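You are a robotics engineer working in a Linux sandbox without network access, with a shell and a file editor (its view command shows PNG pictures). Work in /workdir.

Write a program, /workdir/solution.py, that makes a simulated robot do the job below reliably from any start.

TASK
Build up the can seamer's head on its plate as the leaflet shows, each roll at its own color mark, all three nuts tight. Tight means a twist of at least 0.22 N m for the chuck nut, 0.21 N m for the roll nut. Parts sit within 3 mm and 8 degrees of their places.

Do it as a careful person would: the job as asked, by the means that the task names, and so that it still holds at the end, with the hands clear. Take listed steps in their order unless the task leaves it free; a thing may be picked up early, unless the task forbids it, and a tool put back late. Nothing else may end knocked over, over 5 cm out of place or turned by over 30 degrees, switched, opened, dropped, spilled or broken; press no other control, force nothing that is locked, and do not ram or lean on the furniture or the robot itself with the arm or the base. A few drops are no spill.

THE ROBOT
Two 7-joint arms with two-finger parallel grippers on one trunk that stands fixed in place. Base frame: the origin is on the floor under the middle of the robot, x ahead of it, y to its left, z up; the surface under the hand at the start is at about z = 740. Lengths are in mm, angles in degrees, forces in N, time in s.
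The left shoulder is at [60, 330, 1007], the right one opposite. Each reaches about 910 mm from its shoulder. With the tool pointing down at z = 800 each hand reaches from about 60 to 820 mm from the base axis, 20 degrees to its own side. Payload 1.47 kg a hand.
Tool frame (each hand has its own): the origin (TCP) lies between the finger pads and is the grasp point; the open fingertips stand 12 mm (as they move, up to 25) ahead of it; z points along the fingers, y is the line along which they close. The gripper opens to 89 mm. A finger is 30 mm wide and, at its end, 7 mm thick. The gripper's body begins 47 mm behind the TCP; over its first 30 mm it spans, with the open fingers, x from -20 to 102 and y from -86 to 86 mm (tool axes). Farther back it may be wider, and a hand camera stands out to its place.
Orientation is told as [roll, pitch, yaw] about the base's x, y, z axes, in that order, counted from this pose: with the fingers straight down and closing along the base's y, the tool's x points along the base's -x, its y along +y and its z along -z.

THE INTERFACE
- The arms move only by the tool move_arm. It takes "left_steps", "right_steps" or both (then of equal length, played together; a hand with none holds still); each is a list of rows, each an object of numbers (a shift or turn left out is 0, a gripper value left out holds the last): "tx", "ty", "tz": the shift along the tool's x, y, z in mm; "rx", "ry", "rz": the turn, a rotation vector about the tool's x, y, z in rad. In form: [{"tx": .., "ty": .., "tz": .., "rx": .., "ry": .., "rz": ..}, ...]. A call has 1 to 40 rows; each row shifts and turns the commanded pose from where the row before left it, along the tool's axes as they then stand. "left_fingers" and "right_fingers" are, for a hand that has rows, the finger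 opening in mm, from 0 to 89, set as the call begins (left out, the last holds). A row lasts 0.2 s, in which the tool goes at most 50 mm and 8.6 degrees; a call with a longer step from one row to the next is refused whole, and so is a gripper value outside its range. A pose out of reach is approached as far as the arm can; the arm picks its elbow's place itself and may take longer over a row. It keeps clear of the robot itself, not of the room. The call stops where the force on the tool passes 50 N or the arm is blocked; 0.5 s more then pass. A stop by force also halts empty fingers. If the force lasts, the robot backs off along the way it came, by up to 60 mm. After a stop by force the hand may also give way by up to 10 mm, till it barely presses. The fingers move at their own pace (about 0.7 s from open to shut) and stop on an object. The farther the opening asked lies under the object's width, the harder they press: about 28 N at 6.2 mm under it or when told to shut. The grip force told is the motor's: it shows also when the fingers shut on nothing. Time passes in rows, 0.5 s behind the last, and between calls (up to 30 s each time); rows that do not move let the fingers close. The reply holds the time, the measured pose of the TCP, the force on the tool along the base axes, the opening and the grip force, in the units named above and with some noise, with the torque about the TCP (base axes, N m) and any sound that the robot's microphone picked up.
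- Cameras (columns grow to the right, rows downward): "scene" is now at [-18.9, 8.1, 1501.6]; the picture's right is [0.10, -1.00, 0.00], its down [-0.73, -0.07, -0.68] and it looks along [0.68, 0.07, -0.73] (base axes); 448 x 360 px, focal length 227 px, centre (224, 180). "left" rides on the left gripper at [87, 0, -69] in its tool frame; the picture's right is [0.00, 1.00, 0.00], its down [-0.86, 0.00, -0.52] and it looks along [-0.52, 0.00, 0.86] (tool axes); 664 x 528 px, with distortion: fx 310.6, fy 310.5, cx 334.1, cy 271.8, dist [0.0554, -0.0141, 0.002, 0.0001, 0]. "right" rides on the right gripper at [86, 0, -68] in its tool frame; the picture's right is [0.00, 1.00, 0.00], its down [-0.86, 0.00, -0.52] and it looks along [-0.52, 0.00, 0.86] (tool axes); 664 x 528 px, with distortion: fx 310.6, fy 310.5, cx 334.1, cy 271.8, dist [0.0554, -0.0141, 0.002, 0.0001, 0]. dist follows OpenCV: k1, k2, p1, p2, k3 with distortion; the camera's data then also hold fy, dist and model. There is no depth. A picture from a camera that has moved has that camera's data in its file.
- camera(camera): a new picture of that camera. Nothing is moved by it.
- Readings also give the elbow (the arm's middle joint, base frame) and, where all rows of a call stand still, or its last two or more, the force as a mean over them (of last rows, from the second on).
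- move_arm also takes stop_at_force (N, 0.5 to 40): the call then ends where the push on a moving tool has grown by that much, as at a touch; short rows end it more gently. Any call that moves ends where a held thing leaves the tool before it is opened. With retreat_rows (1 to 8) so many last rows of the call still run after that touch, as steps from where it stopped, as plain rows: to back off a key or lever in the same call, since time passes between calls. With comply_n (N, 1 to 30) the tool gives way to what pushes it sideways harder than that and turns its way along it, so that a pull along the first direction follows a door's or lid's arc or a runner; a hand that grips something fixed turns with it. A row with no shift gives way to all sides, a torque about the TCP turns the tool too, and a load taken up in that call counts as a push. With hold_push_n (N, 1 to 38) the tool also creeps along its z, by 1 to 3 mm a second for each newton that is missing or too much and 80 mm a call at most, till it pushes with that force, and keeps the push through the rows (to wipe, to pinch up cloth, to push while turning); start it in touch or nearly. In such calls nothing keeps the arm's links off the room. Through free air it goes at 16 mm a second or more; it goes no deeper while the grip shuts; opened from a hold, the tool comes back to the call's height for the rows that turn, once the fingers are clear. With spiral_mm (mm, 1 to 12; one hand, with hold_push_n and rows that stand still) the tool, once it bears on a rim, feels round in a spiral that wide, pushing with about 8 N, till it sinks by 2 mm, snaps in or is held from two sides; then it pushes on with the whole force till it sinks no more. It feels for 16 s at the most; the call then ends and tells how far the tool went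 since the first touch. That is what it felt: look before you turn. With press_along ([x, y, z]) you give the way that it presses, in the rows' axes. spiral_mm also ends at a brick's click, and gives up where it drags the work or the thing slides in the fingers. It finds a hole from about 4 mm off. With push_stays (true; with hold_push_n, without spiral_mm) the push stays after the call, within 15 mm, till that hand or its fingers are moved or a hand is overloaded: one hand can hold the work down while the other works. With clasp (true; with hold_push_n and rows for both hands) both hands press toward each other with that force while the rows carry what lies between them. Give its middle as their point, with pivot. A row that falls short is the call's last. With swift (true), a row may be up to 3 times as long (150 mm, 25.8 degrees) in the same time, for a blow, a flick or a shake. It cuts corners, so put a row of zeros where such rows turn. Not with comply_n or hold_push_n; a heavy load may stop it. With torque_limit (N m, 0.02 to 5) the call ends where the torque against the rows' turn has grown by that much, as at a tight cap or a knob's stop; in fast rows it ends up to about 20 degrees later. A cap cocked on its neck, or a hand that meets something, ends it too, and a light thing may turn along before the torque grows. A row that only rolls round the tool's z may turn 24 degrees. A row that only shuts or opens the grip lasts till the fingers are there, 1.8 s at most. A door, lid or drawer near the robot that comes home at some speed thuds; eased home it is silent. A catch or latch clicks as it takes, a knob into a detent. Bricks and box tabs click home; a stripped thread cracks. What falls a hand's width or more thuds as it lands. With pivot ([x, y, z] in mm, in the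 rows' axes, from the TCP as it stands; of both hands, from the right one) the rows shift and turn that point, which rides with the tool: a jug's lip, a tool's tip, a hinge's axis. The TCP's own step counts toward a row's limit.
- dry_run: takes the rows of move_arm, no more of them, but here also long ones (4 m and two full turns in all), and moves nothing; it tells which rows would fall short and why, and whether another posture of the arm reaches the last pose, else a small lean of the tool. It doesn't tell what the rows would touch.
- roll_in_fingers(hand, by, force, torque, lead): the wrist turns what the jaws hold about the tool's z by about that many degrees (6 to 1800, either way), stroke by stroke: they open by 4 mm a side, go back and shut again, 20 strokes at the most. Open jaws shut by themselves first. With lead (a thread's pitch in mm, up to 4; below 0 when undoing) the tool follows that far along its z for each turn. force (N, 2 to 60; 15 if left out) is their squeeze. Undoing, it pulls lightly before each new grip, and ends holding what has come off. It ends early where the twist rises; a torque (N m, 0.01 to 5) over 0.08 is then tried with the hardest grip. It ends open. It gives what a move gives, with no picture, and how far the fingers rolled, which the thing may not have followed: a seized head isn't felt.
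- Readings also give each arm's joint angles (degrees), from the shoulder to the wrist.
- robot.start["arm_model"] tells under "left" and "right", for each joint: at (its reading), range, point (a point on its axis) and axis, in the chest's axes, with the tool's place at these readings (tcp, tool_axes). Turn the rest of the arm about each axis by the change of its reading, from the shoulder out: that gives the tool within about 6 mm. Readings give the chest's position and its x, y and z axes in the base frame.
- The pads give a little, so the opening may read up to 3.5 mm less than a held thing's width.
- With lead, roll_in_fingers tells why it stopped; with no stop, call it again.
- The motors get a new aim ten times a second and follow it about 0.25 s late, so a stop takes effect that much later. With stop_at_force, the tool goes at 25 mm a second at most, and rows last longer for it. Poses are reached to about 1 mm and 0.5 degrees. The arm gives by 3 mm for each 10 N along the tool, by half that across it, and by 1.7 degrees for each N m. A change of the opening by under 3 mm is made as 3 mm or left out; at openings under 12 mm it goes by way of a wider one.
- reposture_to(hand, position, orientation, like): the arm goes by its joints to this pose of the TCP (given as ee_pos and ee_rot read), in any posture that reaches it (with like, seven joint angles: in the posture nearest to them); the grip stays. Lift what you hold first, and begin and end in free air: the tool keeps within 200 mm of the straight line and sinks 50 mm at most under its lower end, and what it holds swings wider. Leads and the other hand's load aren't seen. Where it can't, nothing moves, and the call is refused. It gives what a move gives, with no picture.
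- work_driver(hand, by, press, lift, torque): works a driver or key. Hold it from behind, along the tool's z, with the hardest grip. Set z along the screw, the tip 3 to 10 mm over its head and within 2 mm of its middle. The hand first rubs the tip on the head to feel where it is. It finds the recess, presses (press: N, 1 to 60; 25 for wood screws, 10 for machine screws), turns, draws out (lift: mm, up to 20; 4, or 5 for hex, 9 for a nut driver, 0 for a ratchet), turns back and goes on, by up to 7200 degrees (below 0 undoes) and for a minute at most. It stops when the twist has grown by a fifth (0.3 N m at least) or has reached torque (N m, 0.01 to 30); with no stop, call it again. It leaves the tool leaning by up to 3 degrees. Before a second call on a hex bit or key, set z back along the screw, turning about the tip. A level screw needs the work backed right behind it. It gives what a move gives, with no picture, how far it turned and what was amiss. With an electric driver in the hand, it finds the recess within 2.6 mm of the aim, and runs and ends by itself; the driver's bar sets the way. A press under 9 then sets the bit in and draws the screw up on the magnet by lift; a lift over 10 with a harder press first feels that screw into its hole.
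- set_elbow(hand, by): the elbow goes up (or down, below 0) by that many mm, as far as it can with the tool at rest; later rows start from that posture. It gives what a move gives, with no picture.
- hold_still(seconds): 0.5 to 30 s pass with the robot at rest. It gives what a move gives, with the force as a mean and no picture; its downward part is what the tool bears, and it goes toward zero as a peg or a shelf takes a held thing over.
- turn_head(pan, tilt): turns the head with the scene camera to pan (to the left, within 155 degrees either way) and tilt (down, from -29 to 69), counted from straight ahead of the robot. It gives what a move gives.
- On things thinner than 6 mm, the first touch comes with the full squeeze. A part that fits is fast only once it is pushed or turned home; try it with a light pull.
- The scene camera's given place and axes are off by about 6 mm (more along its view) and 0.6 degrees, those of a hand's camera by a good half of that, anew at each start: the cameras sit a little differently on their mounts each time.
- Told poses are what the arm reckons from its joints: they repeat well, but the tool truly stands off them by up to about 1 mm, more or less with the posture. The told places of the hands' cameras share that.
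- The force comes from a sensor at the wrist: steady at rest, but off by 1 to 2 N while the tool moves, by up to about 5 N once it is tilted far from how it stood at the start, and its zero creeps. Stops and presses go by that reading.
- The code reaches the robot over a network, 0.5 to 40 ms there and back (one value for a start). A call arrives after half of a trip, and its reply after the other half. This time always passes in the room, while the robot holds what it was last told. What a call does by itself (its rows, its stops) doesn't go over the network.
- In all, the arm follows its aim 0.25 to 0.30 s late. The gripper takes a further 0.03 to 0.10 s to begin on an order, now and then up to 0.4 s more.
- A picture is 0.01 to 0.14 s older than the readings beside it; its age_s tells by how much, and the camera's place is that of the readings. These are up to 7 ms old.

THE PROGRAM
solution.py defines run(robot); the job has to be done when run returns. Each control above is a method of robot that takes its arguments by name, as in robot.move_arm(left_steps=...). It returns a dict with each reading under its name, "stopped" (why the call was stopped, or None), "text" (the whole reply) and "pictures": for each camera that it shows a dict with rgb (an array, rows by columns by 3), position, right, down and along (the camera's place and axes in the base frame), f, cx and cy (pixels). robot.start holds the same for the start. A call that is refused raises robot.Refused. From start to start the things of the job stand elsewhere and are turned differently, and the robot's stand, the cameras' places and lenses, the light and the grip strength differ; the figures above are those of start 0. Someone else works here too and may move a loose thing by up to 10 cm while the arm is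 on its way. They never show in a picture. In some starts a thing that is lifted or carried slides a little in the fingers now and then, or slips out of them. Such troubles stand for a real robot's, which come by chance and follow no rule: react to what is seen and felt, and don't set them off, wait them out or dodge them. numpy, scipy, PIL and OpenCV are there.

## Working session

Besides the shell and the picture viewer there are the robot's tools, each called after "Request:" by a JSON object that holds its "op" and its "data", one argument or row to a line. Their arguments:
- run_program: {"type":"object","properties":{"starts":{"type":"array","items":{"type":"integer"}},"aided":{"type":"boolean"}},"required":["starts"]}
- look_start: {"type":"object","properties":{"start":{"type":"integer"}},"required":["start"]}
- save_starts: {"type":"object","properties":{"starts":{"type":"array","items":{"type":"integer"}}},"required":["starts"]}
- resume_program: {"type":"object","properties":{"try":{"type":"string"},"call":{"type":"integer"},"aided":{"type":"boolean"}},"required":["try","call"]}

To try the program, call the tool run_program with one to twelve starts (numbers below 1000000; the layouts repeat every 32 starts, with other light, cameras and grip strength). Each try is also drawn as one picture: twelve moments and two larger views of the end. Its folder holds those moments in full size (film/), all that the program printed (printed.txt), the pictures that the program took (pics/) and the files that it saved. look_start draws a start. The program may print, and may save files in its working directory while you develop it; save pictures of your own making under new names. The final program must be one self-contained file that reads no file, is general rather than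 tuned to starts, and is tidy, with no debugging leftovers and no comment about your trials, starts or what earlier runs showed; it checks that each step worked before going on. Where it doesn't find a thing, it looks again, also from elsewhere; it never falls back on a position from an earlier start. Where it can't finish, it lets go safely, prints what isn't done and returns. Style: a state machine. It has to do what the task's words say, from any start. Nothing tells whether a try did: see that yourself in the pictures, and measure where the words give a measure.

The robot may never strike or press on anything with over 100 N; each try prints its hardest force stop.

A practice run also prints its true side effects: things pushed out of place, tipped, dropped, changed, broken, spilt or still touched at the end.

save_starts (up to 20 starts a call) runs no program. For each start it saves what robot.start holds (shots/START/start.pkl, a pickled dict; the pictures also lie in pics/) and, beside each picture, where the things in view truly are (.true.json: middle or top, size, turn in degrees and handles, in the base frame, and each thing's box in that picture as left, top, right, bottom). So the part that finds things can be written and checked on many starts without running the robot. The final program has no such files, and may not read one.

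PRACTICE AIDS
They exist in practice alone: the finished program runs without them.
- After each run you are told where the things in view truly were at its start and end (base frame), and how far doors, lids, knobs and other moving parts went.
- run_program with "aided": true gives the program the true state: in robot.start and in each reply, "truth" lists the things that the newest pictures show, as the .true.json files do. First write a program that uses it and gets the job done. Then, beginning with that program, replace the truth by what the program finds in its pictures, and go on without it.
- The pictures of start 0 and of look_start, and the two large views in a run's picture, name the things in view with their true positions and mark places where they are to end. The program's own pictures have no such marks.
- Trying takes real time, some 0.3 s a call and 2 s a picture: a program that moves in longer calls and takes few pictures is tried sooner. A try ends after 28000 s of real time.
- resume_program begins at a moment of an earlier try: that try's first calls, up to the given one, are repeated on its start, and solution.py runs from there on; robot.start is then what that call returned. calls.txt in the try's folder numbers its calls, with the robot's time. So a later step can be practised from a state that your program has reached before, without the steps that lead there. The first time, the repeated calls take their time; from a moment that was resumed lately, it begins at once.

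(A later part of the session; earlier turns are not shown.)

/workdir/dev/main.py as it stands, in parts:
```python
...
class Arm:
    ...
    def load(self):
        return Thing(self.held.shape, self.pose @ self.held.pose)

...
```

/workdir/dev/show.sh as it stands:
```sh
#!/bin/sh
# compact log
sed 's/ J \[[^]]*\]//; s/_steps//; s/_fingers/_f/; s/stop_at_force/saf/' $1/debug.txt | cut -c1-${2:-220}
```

```bash
cd /workdir; ls runs runs/011_start0 | head -60; ls start0/pics; grep -v '^    #' runs/011_start3/debug.txt | cut -c1-200 | head -150
```

```text
runs:
002_start1
003_start0
004_start0
005_start0
006_start0
007_start1
007_start10
007_start11
007_start12
007_start13
007_start2
007_start4
007_start6
007_start7
007_start8
008_start0
009_start1
009_start2
010_start1
010_start2
011_start0
011_start3
011_start4
011_start5
011_start6
011_start7

runs/011_start0:
calls.txt
debug.txt
film
film.png
pics
printed.txt
rec.pkl
solution.py
000_left.json
000_left.png
000_right.json
000_right.png
000_scene.json
000_scene.png
SURVEY chuck spacer #0 t0
  seen #40 [('thrust collar', 573, 319, 740, 0.92), ('blue roll', 689, 230, 740, 0.91), ('gold roll', 732, -133, 740, 0.87), ('roll arm', 575, 231, 740, 0.86), ('bushing', 519, 60, 740, 0.82)]
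  seen #40 [('thrust collar', 573, 320, 740, 0.94), ('blue roll', 689, 230, 740, 0.9), ('gold roll', 732, -132, 740, 0.84), ('roll arm', 576, 231, 740, 0.83), ('bushing', 519, 60, 740, 0.79)]
  seen #40 [('thrust collar', 573, 321, 740, 0.92), ('blue roll', 689, 230, 740, 0.9), ('roll arm', 576, 231, 740, 0.86), ('seaming chuck', 459, 17, 740, 0.82), ('bushing', 497, -69, 740, 0.82), ('bus
  seen #40 [('thrust collar', 573, 319, 740, 0.92), ('roll arm', 575, 231, 740, 0.9), ('blue roll', 689, 229, 740, 0.84), ('seaming chuck', 458, 16, 740, 0.82), ('bushing', 519, 60, 740, 0.82), ('gold
  seen #40 [('thrust collar', 346, -160, 740, 0.9), ('roll arm', 586, -308, 740, 0.89), ('gold roll', 732, -132, 740, 0.87), ('seaming chuck', 459, 17, 740, 0.86), ('bushing', 519, 60, 740, 0.79), ('b
  seen #40 []
  seen #40 [('blue roll', 689, 230, 740, 0.91), ('thrust collar', 573, 319, 740, 0.88), ('roll arm', 576, 231, 740, 0.87), ('roll nut', 545, 455, 740, 0.78), ('bushing', 519, 60, 740, 0.72)]
  seen #40 [('thrust collar', 572, 321, 740, 0.92), ('blue roll', 688, 231, 740, 0.91), ('gold roll', 732, -131, 740, 0.89), ('chuck nut', 495, -148, 740, 0.86), ('roll arm', 574, 232, 740, 0.86), ('b
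  seen #40 [('blue roll', 688, 231, 740, 0.91), ('gold roll', 732, -132, 740, 0.87), ('roll arm', 575, 232, 740, 0.84), ('bushing', 519, 61, 740, 0.82)]
  seen #40 [('thrust collar', 345, -160, 740, 0.93), ('roll arm', 586, -309, 740, 0.91), ('gold roll', 732, -132, 740, 0.88), ('seaming chuck', 458, 17, 740, 0.85), ('bushing', 519, 60, 740, 0.82), ('
  seen #40 [('thrust collar', 572, 321, 740, 0.94), ('blue roll', 688, 230, 740, 0.88), ('roll arm', 574, 232, 740, 0.88), ('bushing', 518, 61, 740, 0.85), ('seaming chuck', 457, 17, 740, 0.83), ('gol
  seen #40 [('blue roll', 689, 231, 740, 0.93), ('roll arm', 575, 232, 740, 0.85), ('seaming chuck', 458, 17, 740, 0.84), ('bushing', 519, 61, 740, 0.81), ('bushing', 497, -69, 740, 0.81), ('chuck spa
  seen #40 [('gold roll', 732, -132, 740, 0.9), ('seaming chuck', 458, 18, 740, 0.89), ('chuck nut', 495, -147, 740, 0.88), ('roll nut', 578, -219, 740, 0.79), ('bushing', 518, 61, 740, 0.74), ('bushi
  seen #40 [('thrust collar', 346, -158, 740, 0.95), ('gold roll', 732, -132, 740, 0.92), ('roll arm', 586, -306, 740, 0.91), ('chuck nut', 494, -147, 740, 0.89), ('seaming chuck', 458, 18, 740, 0.89)
  cal left herr 0.19 [ 1.99  0.26 -2.14 -0.12 -0.09 -0.3 ] (array([640.38,  59.78]), np.float64(0.07))
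  cal right herr -0.11 [-5.82  1.72 -8.96 -0.44  0.29 -0.47] (array([639.87,  60.33]), np.float64(0.16))
  loose 13 [('thrust collar', [346.0, -158.0]), ('gold roll', [732.0, -132.0]), ('roll arm', [586.0, -306.0]), ('chuck nut', [494.0, -147.0]), ('seaming chuck', [458.0, 18.0]), ('roll nut', [578.0, -2
CHOOSE chuck spacer #40 t81
SEARCH chuck spacer #40 t81
  seen #43 [('thrust collar', 345, -160, 740, 0.91), ('gold roll', 732, -132, 740, 0.89), ('roll arm', 586, -308, 740, 0.89), ('seaming chuck', 459, 17, 740, 0.85), ('bushing', 519, 60, 740, 0.83), ('
CHOOSE chuck spacer #43 t99
  grip left chuck spacer [743.38  47.84 740.  ] cost 11 [160.  10.   0.] True
APPROACH chuck spacer #43 t99
  seen #45 [('chuck spacer', 743, 48, 740, 0.65)]
PICK chuck spacer #45 t106
FIT chuck spacer #49 t117
  held #51 sup 0.51 [-1.01  0.23  0.  ] [0. 0. 0.]
  plate sup 0.63 [-0.08  0.05]
CHECK chuck spacer #56 t131
  plate sup 0.65 [-0.03 -0.18]
  post #59 sup 0.75 [ 0.24 -0.23  0.57]
CHOOSE seaming chuck #59 t134
  grip left seaming chuck [458.65  16.54 740.  ] cost 0 [150.91   0.     0.  ] True
APPROACH seaming chuck #59 t134
  seen #61 [('bushing', 519, 60, 740, 0.8), ('seaming chuck', 459, 17, 740, 0.79), ('bushing', 497, -69, 740, 0.78)]
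PICK seaming chuck #61 t139
FIT seaming chuck #65 t150
  held #67 sup 0.45 [-0.43  0.    0.  ] [-0.   -0.    1.41]
  plate sup 0.69 [-0.12 -0.17]
CHECK seaming chuck #72 t164
  plate sup 0.70 [0.08 0.07]
  post #75 sup 0.69 [-0.13 -0.01  0.65]
CHOOSE chuck nut #75 t167
  grip right chuck nut [ 494.39 -147.12  740.  ] cost 4 [-160.    5.    0.] True
APPROACH chuck nut #75 t167
  seen #78 [('thrust collar', 344, -159, 740, 0.92), ('bushing', 496, -69, 740, 0.84), ('chuck nut', 494, -147, 740, 0.8), ('roll nut', 578, -219, 740, 0.77)]
PICK chuck nut #78 t178
FIT chuck nut #82 t189
  held #84 sup 0.71 [-0.34  0.1   0.  ] [0. 0. 0.]
  plate sup 0.63 [ 0.16 -0.41]
CHECK chuck nut #87 t199
  plate sup 0.62 [ 0.21 -0.34]
  post #90 sup 0.67 [-0.19  0.03  9.47]
TIGHTEN chuck nut #90 t202
CHECK chuck nut #94 t276
  plate sup 0.67 [-0.1   0.33]
  post #98 sup 0.77 [ 0.09 -0.07  4.43]
TIGHTEN chuck nut #98 t289
CHECK chuck nut #101 t362
  plate sup 0.68 [-0.36 -0.04]
  post #105 sup 0.80 [ 0.1  -0.02 -0.01]
TIGHTEN chuck nut #105 t375
  twist 0.310
CHECK chuck nut #112 t400
  plate sup 0.67 [-0.25 -0.37]
  post #115 sup 0.78 [-0.12  0.03  0.35]
CHOOSE roll arm #115 t403
  grip left roll arm [574.76 231.99 740.  ] cost 1 [72.87  0.    0.  ] True
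APPROACH roll arm #115 t403
  seen #117 [('thrust collar', 573, 320, 740, 0.91), ('blue roll', 689, 230, 740, 0.88), ('roll arm', 576, 231, 740, 0.83), ('roll nut', 545, 457, 740, 0.78)]
PICK roll arm #117 t409
FIT roll arm #121 t419
  held #123 sup 0.54 [0.15 0.29 0.  ] [-0.   -0.    0.01]
  plate sup 0.61 [ 0.05 -0.1 ]
CHECK roll arm #126 t429
  plate sup 0.70 [ 0.04 -0.17]
  post #129 sup 0.67 [ 0.5  -0.29  0.92]
CHOOSE roll arm #129 t432
  grip right roll arm [ 585.86 -307.75  740.  ] cost 2 [87.68  0.    0.  ] True
APPROACH roll arm #129 t432
  seen #132 [('thrust collar', 343, -156, 740, 0.9), ('roll arm', 586, -305, 740, 0.84), ('roll nut', 577, -218, 740, 0.81)]
PICK roll arm #132 t441
FIT roll arm #136 t451
  held #138 sup 0.56 [ 0.3  -0.05  0.  ] [ 0.    0.   -0.11]
  plate sup 0.72 [ 0.07 -0.18]
CHECK roll arm #141 t465
  plate sup 0.78 [ 0.18 -0.01]
  post #144 sup 0.70 [0.25 0.35 0.68]
CHOOSE bushing #144 t468
  grip left bushing [519.37  60.38 740.  ] cost 4 [150.   0.   0.] True
APPROACH bushing #144 t468
  seen #147 [('bushing', 519, 60, 740, 0.81), ('bushing', 497, -70, 740, 0.76)]
PICK bushing #147 t478
FIT bushing #151 t488
  held #153 sup 0.63 [-0.35  0.13  0.  ] [0. 0. 0.]
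  plate sup 0.79 [ 0.21 -0.44]
CHECK bushing #156 t500
  plate sup 0.79 [ 0.18 -0.43]
  post #159 sup 0.65 [ 0.06  0.03 -0.28]
CHOOSE bushing #159 t503
  grip left bushing [496.64 -69.73 740.  ] cost 2 [140.   0.   0.] True
APPROACH bushing #159 t503
  seen #161 [('thrust collar', 345, -159, 740, 0.88), ('bushing', 497, -69, 740, 0.81)]
PICK bushing #161 t508
FIT bushing #165 t517
  held #167 sup 0.63 [-0.9   0.12 -0.  ] [0. 0. 0.]
  plate sup 0.76 [-0.26 -0.02]
CHECK bushing #170 t530
  plate sup 0.76 [-0.33  0.05]
  post #173 sup 0.64 [ 0.1  -0.01 -0.56]
CHOOSE gold roll #173 t533
  grip right gold roll [ 732.01 -132.27  740.  ] cost 9 [-160.   10.    0.] True
APPROACH gold roll #173 t533
  seen #176 [('gold roll', 732, -132, 740, 0.77)]
PICK gold roll #176 t542
FIT gold roll #180 t553
  held #182 sup 0.68 [-0.15  0.03 -0.  ] [0. 0. 0.]
  plate sup 0.63 [-0.03 -0.26]
CHECK gold roll #185 t565
  plate sup 0.56 [ 0.27 -0.52]
  post #188 sup 0.69 [ 0.26 -0.1   0.75]
CHOOSE blue roll #188 t568
  grip left blue roll [689.26 230.09 740.  ] cost 0 [170.   0.   0.] True
APPROACH blue roll #188 t568
  seen #191 [('thrust collar', 572, 320, 740, 0.94), ('blue roll', 690, 230, 740, 0.76)]
PICK blue roll #191 t577
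FIT blue roll #195 t587
  held #197 sup 0.66 [ 0.19  0.15 -0.  ] [0. 0. 0.]
  plate sup 0.70 [-0.14 -0.02]
CHECK blue roll #200 t599
  plate sup 0.70 [-0.06 -0.03]
  post #203 sup 0.65 [0.53 0.16 0.56]
CHOOSE thrust collar #203 t602
  grip left thrust collar [572.18 319.89 740.  ] cost 1 [180.   0.   0.] True
APPROACH thrust collar #203 t602
  seen #205 [('thrust collar', 573, 319, 740, 0.91), ('roll nut', 545, 455, 740, 0.74)]
PICK thrust collar #205 t609
FIT thrust collar #209 t619
  held #211 sup 0.57 [-1.05  0.14  0.  ] [0. 0. 0.]
  plate sup 0.76 [ 0.08 -0.37]
CHECK thrust collar #214 t628
  plate sup 0.77 [ 0.09 -0.04]
  post #217 sup 0.67 [ 0.11 -0.02 -0.82]
CHOOSE thrust collar #217 t632
  grip right thrust collar [ 344.9  -159.36  740.  ] cost 7 [-150.    0.    0.] True
APPROACH thrust collar #217 t632
  seen #220 [('thrust collar', 346, -159, 740, 0.9)]
PICK thrust collar #220 t641
FIT thrust collar #224 t650
```

View /workdir/start0/pics/000_scene.png

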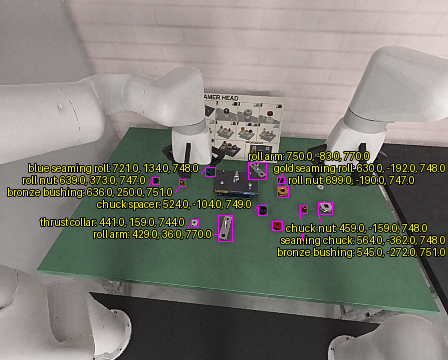

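```bash
cd /workdir; dev/show.sh runs/011_start3 330 | sed -n '/^TIGHTEN chuck nut/,/^CHOOSE roll arm/p' | head -50; dev/show.sh runs/011_start3 330 | sed -n '/^PICK roll nut/,$p' | head -70
```

```text
TIGHTEN chuck nut #90 t202
    #91 t206 glide<travel r {'right': 17, 'right_f': 89.0} [590.4, -359.6, 999.7] [-0.2, -0.2, 172.6] w 88.8 F [-0.4, 0.1, 0.0] T [-0.04, -0.05, 0.0]  
    #92 t210 glide<travel l {'left': 17, 'left_f': 45.6} [639.5, 59.9, 881.2] [-0.2, 0.0, 155.2] w 45.9 F [-0.2, 0.5, -0.1] T [-0.06, -0.05, -0.01]  
    #93 t212 feel_to<tighten l {'left': 8, 'saf': 8} [639.6, 59.4, 857.4] [0.3, 0.2, 154.7] w 45.9 F [-0.3, 0.4, 0.2] T [-0.05, -0.06, 0.0]  
    #94 t276 tighten<run l {'by': 1800, 'force': 15, 'torque': 0.3, 'lead': 1.5} [640.1, 59.7, 853.2] [0.5, 0.1, -25.5] w 50.4 F [-0.4, 0.3, 0.0] T [-0.02, -0.08, -0.01]  {'fingers rolled': 1080.0, 'strokes': 7}
CHECK chuck nut #94 t276
    #95 t285 glide<rise l {'left': 40} [640.1, 59.2, 876.3] [0.5, -0.1, -86.6] w 50.4 F [-0.5, 0.3, -0.1] T [-0.02, -0.1, 0.0]  
    #96 t288 glide<rise l {'left': 11} [640.1, 59.4, 881.4] [0.4, 0.0, -25.3] w 50.4 F [-0.3, 0.2, 0.1] T [-0.01, -0.06, -0.02]  
    #97 t289 set_f<see_post l {'left': 1, 'left_fingers': 89.0} [640.1, 59.5, 881.4] [0.4, 0.0, -25.3] w 88.5 F [-0.4, 0.2, 0.0] T [-0.02, -0.08, -0.02]  
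  plate sup 0.67 [-0.1   0.33]
  post #98 sup 0.77 [ 0.09 -0.07  4.43]
TIGHTEN chuck nut #98 t289
    #99 t295 glide<travel l {'left': 28, 'left_f': 45.6} [640.2, 59.1, 881.2] [0.0, 0.0, 155.1] w 45.6 F [-0.4, 0.2, 0.0] T [-0.01, -0.08, -0.01]  
    #100 t298 feel_to<tighten l {'left': 10, 'saf': 8} [639.9, 59.4, 853.4] [0.0, 0.0, 155.2] w 45.6 F [-0.5, 0.1, 0.2] T [0.0, -0.11, -0.01]  
    #101 t362 tighten<run l {'by': 1800, 'force': 15, 'torque': 0.3, 'lead': 1.5} [639.8, 59.8, 849.0] [0.5, -0.5, -25.2] w 50.1 F [-0.3, 0.2, -0.1] T [-0.01, -0.08, -0.01]  {'fingers rolled': 1080.0, 'strokes': 7}
CHECK chuck nut #101 t362
    #102 t371 glide<rise l {'left': 40} [640.8, 59.9, 876.2] [0.2, -0.4, -86.2] w 50.1 F [-0.4, 0.1, -0.5] T [0.0, -0.08, -0.02]  
    #103 t374 glide<rise l {'left': 11} [640.7, 60.0, 881.8] [0.2, -0.4, -25.1] w 50.1 F [-0.8, 0.1, 0.0] T [0.0, -0.13, -0.01]  
    #104 t375 set_f<see_post l {'left': 1, 'left_fingers': 89.0} [640.6, 60.1, 881.8] [0.2, -0.4, -25.2] w 88.8 F [-0.6, 0.1, -0.1] T [0.0, -0.11, -0.01]  
  plate sup 0.68 [-0.36 -0.04]
  post #105 sup 0.80 [ 0.1  -0.02 -0.01]
TIGHTEN chuck nut #105 t375
    #106 t381 glide<travel l {'left': 28, 'left_f': 45.6} [640.3, 59.5, 882.1] [-0.2, 0.1, 155.1] w 45.3 F [-0.6, 0.3, -0.1] T [-0.03, -0.11, -0.01]  
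    #107 t384 feel_to<tighten l {'left': 11, 'saf': 8} [640.4, 59.5, 848.9] [-0.2, 0.0, 155.2] w 45.3 F [-0.6, 0.1, 0.0] T [0.0, -0.11, -0.01]  
    #108 t396 tighten<run l {'by': 1800, 'force': 15, 'torque': 0.3, 'lead': 1.5} [640.4, 59.5, 848.7] [-0.1, 0.0, 145.2] w 49.2 F [-0.3, 0.2, -0.1] T [-0.01, -0.07, -0.01] the twist at the wrist rose to the torque asked for {'fingers rolled': 1.0, 'strokes': 2}
    #109 t397 try_twist<_tw l {'left': 3} [640.4, 59.5, 848.7] [-0.1, 0.0, 145.2] w 49.2 F [-0.6, 0.2, -0.1] T [-0.01, -0.11, -0.01]  
    #110 t398 set_f<try_twist l {'left': 1, 'left_fingers': 0.0} [640.4, 59.5, 848.8] [-0.1, 0.0, 145.2] w 32.7 F [0.3, -0.1, -0.1] T [-0.13, -0.09, 0.05]  
    #111 t399 try_twist<_tw l {'left': 20, 'torque_limit': 0.3} [640.5, 59.5, 848.8] [-0.1, 0.0, 144.5] w 32.7 F [-0.4, 0.5, 0.0] T [0.04, -0.09, -0.32] stopped in row 3 (left hand): the torque grew by the amount asked; the commanded pose is now the measured one 
    #112 t400 set_f<try_twist l {'left': 1, 'left_fingers': 45.6} [640.5, 59.5, 848.8] [-0.1, 0.0, 145.1] w 45.3 F [-0.5, 0.4, -0.1] T [-0.04, -0.09, 0.0]  
  twist 0.310
CHECK chuck nut #112 t400
    #113 t402 glide<rise l {'left': 6} [640.3, 59.5, 881.0] [-0.1, 0.0, 145.1] w 45.3 F [-0.5, 0.3, -0.3] T [-0.03, -0.1, -0.01]  
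    #114 t403 set_f<see_post l {'left': 1, 'left_fingers': 89.0} [640.3, 59.5, 880.9] [-0.1, 0.0, 145.1] w 88.5 F [-0.4, 0.0, -0.3] T [0.02, -0.08, -0.01]  
  plate sup 0.67 [-0.25 -0.37]
  post #115 sup 0.78 [-0.12  0.03  0.35]
CHOOSE roll arm #115 t403
PICK roll nut #235 t672
    #236 t674 glide<pick l {'left': 5, 'left_f': 41.6} [544.9, 454.4, 837.4] [0.1, 0.1, -170.0] w 42.0 F [-0.3, 0.1, -0.1] T [0.01, -0.08, -0.01]  
    #237 t679 feel_to<pick l {'left': 18, 'saf': 8} [544.9, 454.8, 769.3] [-0.4, 0.1, -170.0] w 42.0 F [-0.4, 0.0, 0.0] T [0.02, -0.09, -0.01]  
    #238 t680 set_f<pick l {'left': 1, 'left_fingers': 0.0} [544.6, 454.7, 769.2] [-0.4, 0.0, -170.0] w 27.3 F [-0.4, 0.0, 0.0] T [0.03, -0.09, -0.01]  
    #239 t682 glide<rise l {'left': 10} [545.5, 454.5, 886.1] [-0.4, 0.0, -170.0] w 27.3 F [-0.4, -0.1, -1.0] T [0.03, -0.09, -0.01]  
FIT roll nut #239 t682
    #240 t686 glide<travel l {'left': 14} [640.0, 117.2, 885.4] [-0.3, -0.2, 160.2] w 27.3 F [-0.4, 0.0, -0.7] T [0.0, -0.07, -0.01]  
  held #241 sup 0.73 [-0.5   0.19 -0.  ] [0. 0. 0.]
  plate sup 0.77 [-0.04 -0.46]
    #242 t688 glide<fit l {'left': 9} [640.3, 117.7, 877.7] [-0.3, -0.2, 160.2] w 27.3 F [-0.4, -0.1, -0.7] T [0.04, -0.09, -0.01]  
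    #243 t691 feel_to<descend l {'left': 11, 'saf': 8} [640.1, 117.7, 865.7] [-0.3, -0.1, 160.2] w 27.3 F [-0.4, 0.0, 0.2] T [0.02, -0.08, 0.01] stopped in row 11 (left hand): TOUCH 
    #244 t692 set_f<let_go l {'left': 1, 'left_fingers': 34.6} [640.0, 117.7, 865.7] [-0.3, -0.1, 160.2] w 34.5 F [-0.3, -0.1, 0.0] T [0.03, -0.07, 0.0]  
CHECK roll nut #244 t692
    #245 t694 glide<rise l {'left': 5} [640.3, 117.9, 881.0] [-0.3, -0.1, 160.2] w 34.5 F [-0.3, -0.1, -0.3] T [0.03, -0.07, -0.01]  
    #246 t695 set_f<see_post l {'left': 1, 'left_fingers': 89.0} [640.3, 117.9, 881.0] [-0.3, -0.1, 160.2] w 88.8 F [-0.4, -0.1, -0.2] T [0.03, -0.08, -0.01]  
  plate sup 0.76 [ 0.03 -0.38]
  post #247 sup 0.64 [-0.    0.22  7.4 ]
TIGHTEN roll nut #247 t695
    #248 t697 glide<travel l {'left': 5, 'left_f': 39.6} [640.3, 117.9, 881.1] [-0.3, -0.1, 159.7] w 40.5 F [-0.4, 0.2, -0.2] T [0.0, -0.07, -0.01]  
    #249 t698 feel_to<tighten l {'left': 6, 'saf': 8} [640.2, 117.6, 864.3] [0.1, 0.1, 159.7] w 39.9 F [-0.3, -0.1, -0.2] T [0.02, -0.07, -0.01]  
    #250 t760 tighten<run l {'by': 1800, 'force': 15, 'torque': 0.3, 'lead': 1.25} [640.2, 118.2, 861.0] [-0.4, -0.1, -20.7] w 41.7 F [-0.2, -0.2, 0.0] T [0.03, -0.05, -0.01]  {'fingers rolled': 1080.0, 'strokes': 7}
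CHECK roll nut #250 t760
    #251 t769 glide<rise l {'left': 40} [640.5, 118.1, 876.5] [-0.4, 0.2, -81.9] w 41.7 F [-0.1, -0.2, 0.4] T [0.03, -0.03, -0.02]  
    #252 t772 glide<rise l {'left': 11} [640.3, 118.1, 879.6] [-0.3, 0.0, -20.8] w 41.7 F [-0.3, 0.0, 0.1] T [0.02, -0.06, -0.02]  
    #253 t773 set_f<see_post l {'left': 1, 'left_fingers': 89.0} [640.3, 118.1, 879.7] [-0.3, 0.0, -20.8] w 88.8 F [-0.3, -0.1, 0.2] T [0.02, -0.06, -0.02]  
  plate sup 0.70 [-0.18 -0.06]
  post #254 sup 0.70 [0.14 0.07 3.79]
TIGHTEN roll nut #254 t773
    #255 t779 glide<travel l {'left': 27, 'left_f': 39.6} [640.5, 117.6, 879.3] [-0.3, -0.2, 160.1] w 39.6 F [-0.6, -0.1, 0.1] T [0.03, -0.12, -0.02]  
    #256 t781 feel_to<tighten l {'left': 7, 'saf': 8} [640.2, 118.2, 860.5] [0.2, 0.0, 160.1] w 39.6 F [-0.6, -0.1, 0.2] T [0.02, -0.11, -0.01]  
    #257 t844 tighten<run l {'by': 1800, 'force': 15, 'torque': 0.3, 'lead': 1.25} [640.3, 118.0, 857.7] [0.4, -0.4, -19.8] w 41.7 F [-0.5, -0.2, 0.1] T [0.03, -0.11, -0.03]  {'fingers rolled': 1080.0, 'strokes': 7}
CHECK roll nut #257 t844
    #258 t846 glide<rise l {'left': 6} [640.3, 118.0, 881.3] [0.4, -0.5, -19.8] w 41.7 F [-0.3, -0.3, 0.0] T [0.05, -0.08, -0.02]  
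    #259 t847 set_f<see_post l {'left': 1, 'left_fingers': 89.0} [640.3, 118.1, 881.2] [0.4, -0.4, -19.8] w 88.8 F [-0.4, -0.2, -0.1] T [0.03, -0.09, -0.02]  
  plate sup 0.70 [-0.03  0.08]
  post #260 sup 0.72 [ 0.04 -0.04 -0.2 ]
TIGHTEN roll nut #260 t847
    #261 t853 glide<travel l {'left': 28, 'left_f': 39.6} [640.7, 117.9, 881.5] [-0.1, -0.3, 159.9] w 39.3 F [-0.4, -0.4, -0.1] T [0.06, -0.09, -0.02]  
    #262 t855 feel_to<tighten l {'left': 9, 'saf': 8} [640.6, 117.9, 856.8] [-0.2, -0.3, 159.9] w 39.3 F [-0.2, -0.3, 0.1] T [0.06, -0.07, -0.02]  
    #263 t867 tighten<run l {'by': 1800, 'force': 15, 'torque': 0.3, 'lead': 1.25} [640.5, 117.5, 856.9] [0.2, -0.1, 147.1] w 41.7 F [-0.4, -0.3, 0.4] T [0.05, -0.09, -0.02] the twist at the wrist rose to the torque asked for {'fingers rolled': 10.0, 'strokes': 2}
    #264 t868 try_twist<_tw l {'left': 3} [640.5, 117.5, 856.9] [0.2, -0.1, 147.1] w 41.7 F [-0.4, -0.5, 0.3] T [0.08, -0.09, -0.02]  
    #265 t870 set_f<try_twist l {'left': 1, 'left_fingers': 0.0} [640.5, 117.5, 857.0] [0.2, -0.1, 147.1] w 27.3 F [-1.0, 0.2, 0.7] T [0.04, -0.15, -0.02]  
    #266 t871 try_twist<_tw l {'left': 20, 'torque_limit': 0.3} [640.5, 117.3, 856.7] [0.2, -0.1, 146.9] w 27.3 F [0.4, -0.6, 0.1] T [0.06, -0.06, -0.06] stopped in row 3 (left hand): the torque grew by the amount asked; the commanded pose is now the measured one 
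    #267 t872 set_f<try_twist l {'left': 1, 'left_fingers': 39.6} [640.4, 117.3, 856.7] [0.2, -0.1, 146.9] w 39.6 F [-0.3, -0.4, 0.2] T [0.06, -0.06, -0.02]  
  twist 0.040
CHECK roll nut #267 t872
    #268 t874 glide<rise l {'left': 6} [640.8, 117.4, 881.5] [0.2, -0.1, 146.9] w 39.6 F [-0.3, -0.2, -0.1] T [0.04, -0.07, -0.03]  
    #269 t875 set_f<see_post l {'left': 1, 'left_fingers': 89.0} [640.8, 117.4, 881.4] [0.2, -0.1, 146.9] w 88.8 F [-0.3, -0.2, 0.0] T [0.05, -0.07, -0.02]  
  plate sup 0.67 [-0.06 -0.19]
  post #270 sup 0.75 [-0.17 -0.06  0.52]
TIGHTEN roll nut #270 t875
    #271 t876 glide<travel l {'left': 6, 'left_f': 39.6} [640.4, 118.4, 881.3] [0.3, -0.1, 159.7] w 39.6 F [-0.3, -0.3, 0.1] T [0.06, -0.07, -0.02]  
    #272 t879 feel_to<tighten l {'left': 8, 'saf': 8} [640.2, 117.9, 858.0] [0.0, 0.1, 160.0] w 39.6 F [-0.1, -0.4, 0.3] T [0.08, -0.05, -0.01]  
    #273 t891 tighten<run l {'by': 1800, 'force': 15, 'torque': 0.3, 'lead': 1.25} [640.0, 117.7, 858.0] [-0.1, 0.1, 143.9] w 41.7 F [-0.3, -0.3, 0.1] T [0.05, -0.08, -0.02] the twist at the wrist rose to the torque asked for {'fingers rolled': 11.0, 'strokes': 2}
    #274 t892 try_twist<_tw l {'left': 3} [640.0, 117.8, 858.0] [-0.1, 0.1, 143.9] w 41.7 F [-0.3, -0.2, 0.3] T [0.03, -0.08, -0.02]  
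    #275 t893 set_f<try_twist l {'left': 1, 'left_fingers': 0.0} [640.0, 117.7, 858.0] [-0.1, 0.1, 143.9] w 27.6 F [-0.6, -0.1, 0.5] T [0.02, -0.13, -0.03]  
    #276 t894 try_twist<_tw l {'left': 20, 'torque_limit': 0.3} [639.9, 117.8, 858.0] [-0.1, 0.1, 141.8] w 27.6 F [-0.9, 0.0, 0.6] T [0.04, -0.01, -0.1] stopped in row 4 (left hand): the torque grew by the amount asked; the commanded pose is now the measured one 
    #277 t895 set_f<try_twist l {'left': 1, 'left_fingers': 39.6} [639.9, 117.8, 858.1] [-0.1, 0.1, 141.8] w 39.6 F [-0.1, -0.2, -0.1] T [0.03, -0.04, -0.02]  
  twist 0.080
CHECK roll nut #277 t895
    #278 t897 glide<rise l {'left': 6} [639.8, 117.8, 881.3] [-0.1, 0.1, 141.8] w 39.6 F [-0.4, -0.2, 0.2] T [0.04, -0.09, -0.03]  
    #279 t899 set_f<see_post l {'left': 1, 'left_fingers': 89.0} [639.7, 117.9, 881.1] [-0.1, 0.1, 141.8] w 88.8 F [-0.6, -0.4, 0.1] T [0.07, -0.12, -0.03]  
  plate sup 0.66 [ 0.1  -0.22]
  post #280 sup 0.68 [-0.25 -0.1   0.86]
TIGHTEN roll nut #280 t899
    #281 t901 glide<travel l {'left': 7, 'left_f': 39.6} [640.5, 117.5, 880.9] [0.0, 0.1, 160.2] w 39.3 F [-0.4, -0.3, 0.3] T [0.05, -0.09, -0.03]  
    #282 t903 feel_to<tighten l {'left': 8, 'saf': 8} [640.3, 117.4, 858.5] [0.0, 0.0, 160.2] w 39.3 F [-0.3, -0.1, 0.3] T [0.03, -0.06, -0.02]  
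    #283 t915 tighten<run l {'by': 1800, 'force': 15, 'torque': 0.3, 'lead': 1.25} [640.2, 117.5, 858.7] [0.0, 0.1, 145.9] w 42.3 F [-0.2, -0.2, 0.3] T [0.04, -0.06, -0.02] the twist at the wrist rose to the torque asked for {'fingers rolled': 1.0, 'strokes': 2}
    #284 t916 try_twist<_tw l {'left': 3} [640.1, 117.5, 858.7] [0.0, 0.1, 145.9] w 42.3 F [-0.2, -0.1, 0.4] T [0.03, -0.06, -0.02]  
    #285 t917 set_f<try_twist l {'left': 1, 'left_fingers': 0.0} [640.2, 117.5, 858.7] [0.0, 0.1, 145.9] w 27.3 F [-0.3, 0.0, 0.6] T [0.01, 0.03, 0.0]  
```

```bash
cd /workdir; python - <<'E'
import pickle
R,F=pickle.load(open('runs/011_start3/rec.pkl','rb'))
k=[i for i,r in enumerate(R) if r[0]=='roll_in_fingers']
for i in (k[0],k[2]): print(R[i][2]['text'][:900]); print({a:b for a,b in R[i][2].items() if not a.startswith(('left','right','text','truth'))}); print('--')
print(R[k[2]+3][2]['text'][:900])
E
cat runs/011_start3/printed.txt | tail -30
```

```text
clock: 276.2
left_ee_pos: [640.1, 59.7, 853.2]
left_ee_rot: [0.5, 0.1, -25.5]
left_wrist_force: [-0.4, 0.3, 0.0]
left_mean force: [-0.39, 0.37, 0.04]
left_wrist_torque: [-0.02, -0.08, -0.01]
left_gripper_width: 50.4
left_grasp_force: 0.2
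left_joint angles: [-2.7, 47.4, 41.5, 78.0, -32.7, 66.8, -163.0]
left_elbow: [303.9, 307.1, 1175.9]
right_ee_pos: [590.4, -359.4, 999.7]
right_ee_rot: [-0.2, -0.2, 172.6]
right_wrist_force: [-0.5, -0.1, -0.1]
right_mean force: [-0.5, -0.11, -0.05]
right_wrist_torque: [0.0, -0.08, 0.0]
right_gripper_width: 88.8
right_grasp_force: 0.0
right_joint angles: [22.6, 12.2, -28.8, 98.1, 6.4, 71.4, -0.3]
right_elbow: [168.2, -312.1, 1284.0]
chest position: [-0.0, 0.1, 1006.9]
chest axes: [[1.0, 0.0, 0.0], [0.0, 1.0, 0.0], [0.0, 0.0, 1.0]]
head pan, tilt: [6.0, 54.0]
fingers rolled: 1080.0
strokes: 7
{'stopped': None, 'clock': 276.2, 'chest position': [-0.0, 0.1, 1006.9], 'chest axes': [[1.0, 0.0, 0.0], [0.0, 1.0, 0.0], [0.0, 0.0, 1.0]], 'head pan, tilt': [6.0, 54.0], 'fingers rolled': 1080.0, 'strokes': 7}
--
clock: 395.8
left_ee_pos: [640.4, 59.5, 848.7]
left_ee_rot: [-0.1, 0.0, 145.2]
left_wrist_force: [-0.3, 0.2, -0.1]
left_mean force: [-0.49, 0.22, -0.1]
left_wrist_torque: [-0.01, -0.07, -0.01]
left_gripper_width: 49.2
left_grasp_force: 0.1
left_joint angles: [19.2, 40.3, 8.2, 79.7, -6.2, 60.5, -6.3]
left_elbow: [273.9, 248.0, 1196.9]
right_ee_pos: [590.1, -359.4, 999.7]
right_ee_rot: [-0.2, -0.2, 172.6]
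right_wrist_force: [-0.3, -0.3, 0.1]
right_mean force: [-0.29, -0.33, 0.06]
right_wrist_torque: [0.03, -0.04, -0.01]
right_gripper_width: 88.8
right_grasp_force: 0.1
right_joint angles: [22.5, 12.1, -28.7, 98.2, 6.4, 71.4, -0.3]
right_elbow: [168.2, -312.1, 1284.0]
chest position: [-0.0, 0.1, 1006.9]
chest axes: [[1.0, 0.0, 0.0], [0.0, 1.0, 0.0], [0.0, 0.0, 1.0]]
head pan, tilt: [6.0, 54.0]
fingers rolled: 1.0
strokes: 2
stopped: the twist at the wrist rose to the torque asked for
{'stopped': 'the twist at the wrist rose to the torque asked for', 'clock': 395.8, 'chest position': [-0.0, 0.1, 1006.9], 'chest axes': [[1.0, 0.0, 0.0], [0.0, 1.0, 0.0], [0.0, 0.0, 1.0]], 'head pan, tilt': [6.0, 54.0], 'fingers rolled': 1.0, 'strokes': 2}
--
clock: 398.9
left_ee_pos: [640.5, 59.5, 848.8]
left_ee_rot: [-0.1, 0.0, 144.5]
left_wrist_force: [-0.4, 0.5, 0.0]
left_wrist_torque: [0.04, -0.09, -0.32]
left_gripper_width: 32.7
left_grasp_force: 28.3
left_joint angles: [19.0, 40.3, 8.3, 79.7, -6.3, 60.5, -7.0]
left_elbow: [273.9, 248.0, 1196.9]
right_ee_pos: [590.1, -359.4, 999.7]
right_ee_rot: [-0.2, -0.2, 172.6]
right_wrist_force: [-0.3, -0.4, 0.0]
right_wrist_torque: [0.05, -0.04, -0.01]
right_gripper_width: 88.8
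right_grasp_force: 0.0
right_joint angles: [22.5, 12.1, -28.7, 98.2, 6.4, 71.4, -0.3]
right_elbow: [168.2, -312.1, 1284.0]
left joints allow a turn about the tool's z of: [190.0, -200.0]
chest position: [-0.0, 0.1, 1006.9]
chest axes: [[1.0, 0.0, 0.0], [0.0, 1.0, 0.0], [0.0, 0.0, 1.0]]
head pan, tilt: [6.0, 54.0]
stopped in row 3 (left hand): the torque grew by the amount asked; the commanded pose is now the measured one
Not done: the roll nut, screwed on tight
Not done: the roll nut, screwed on tight
calls 441 t 1287.7
```

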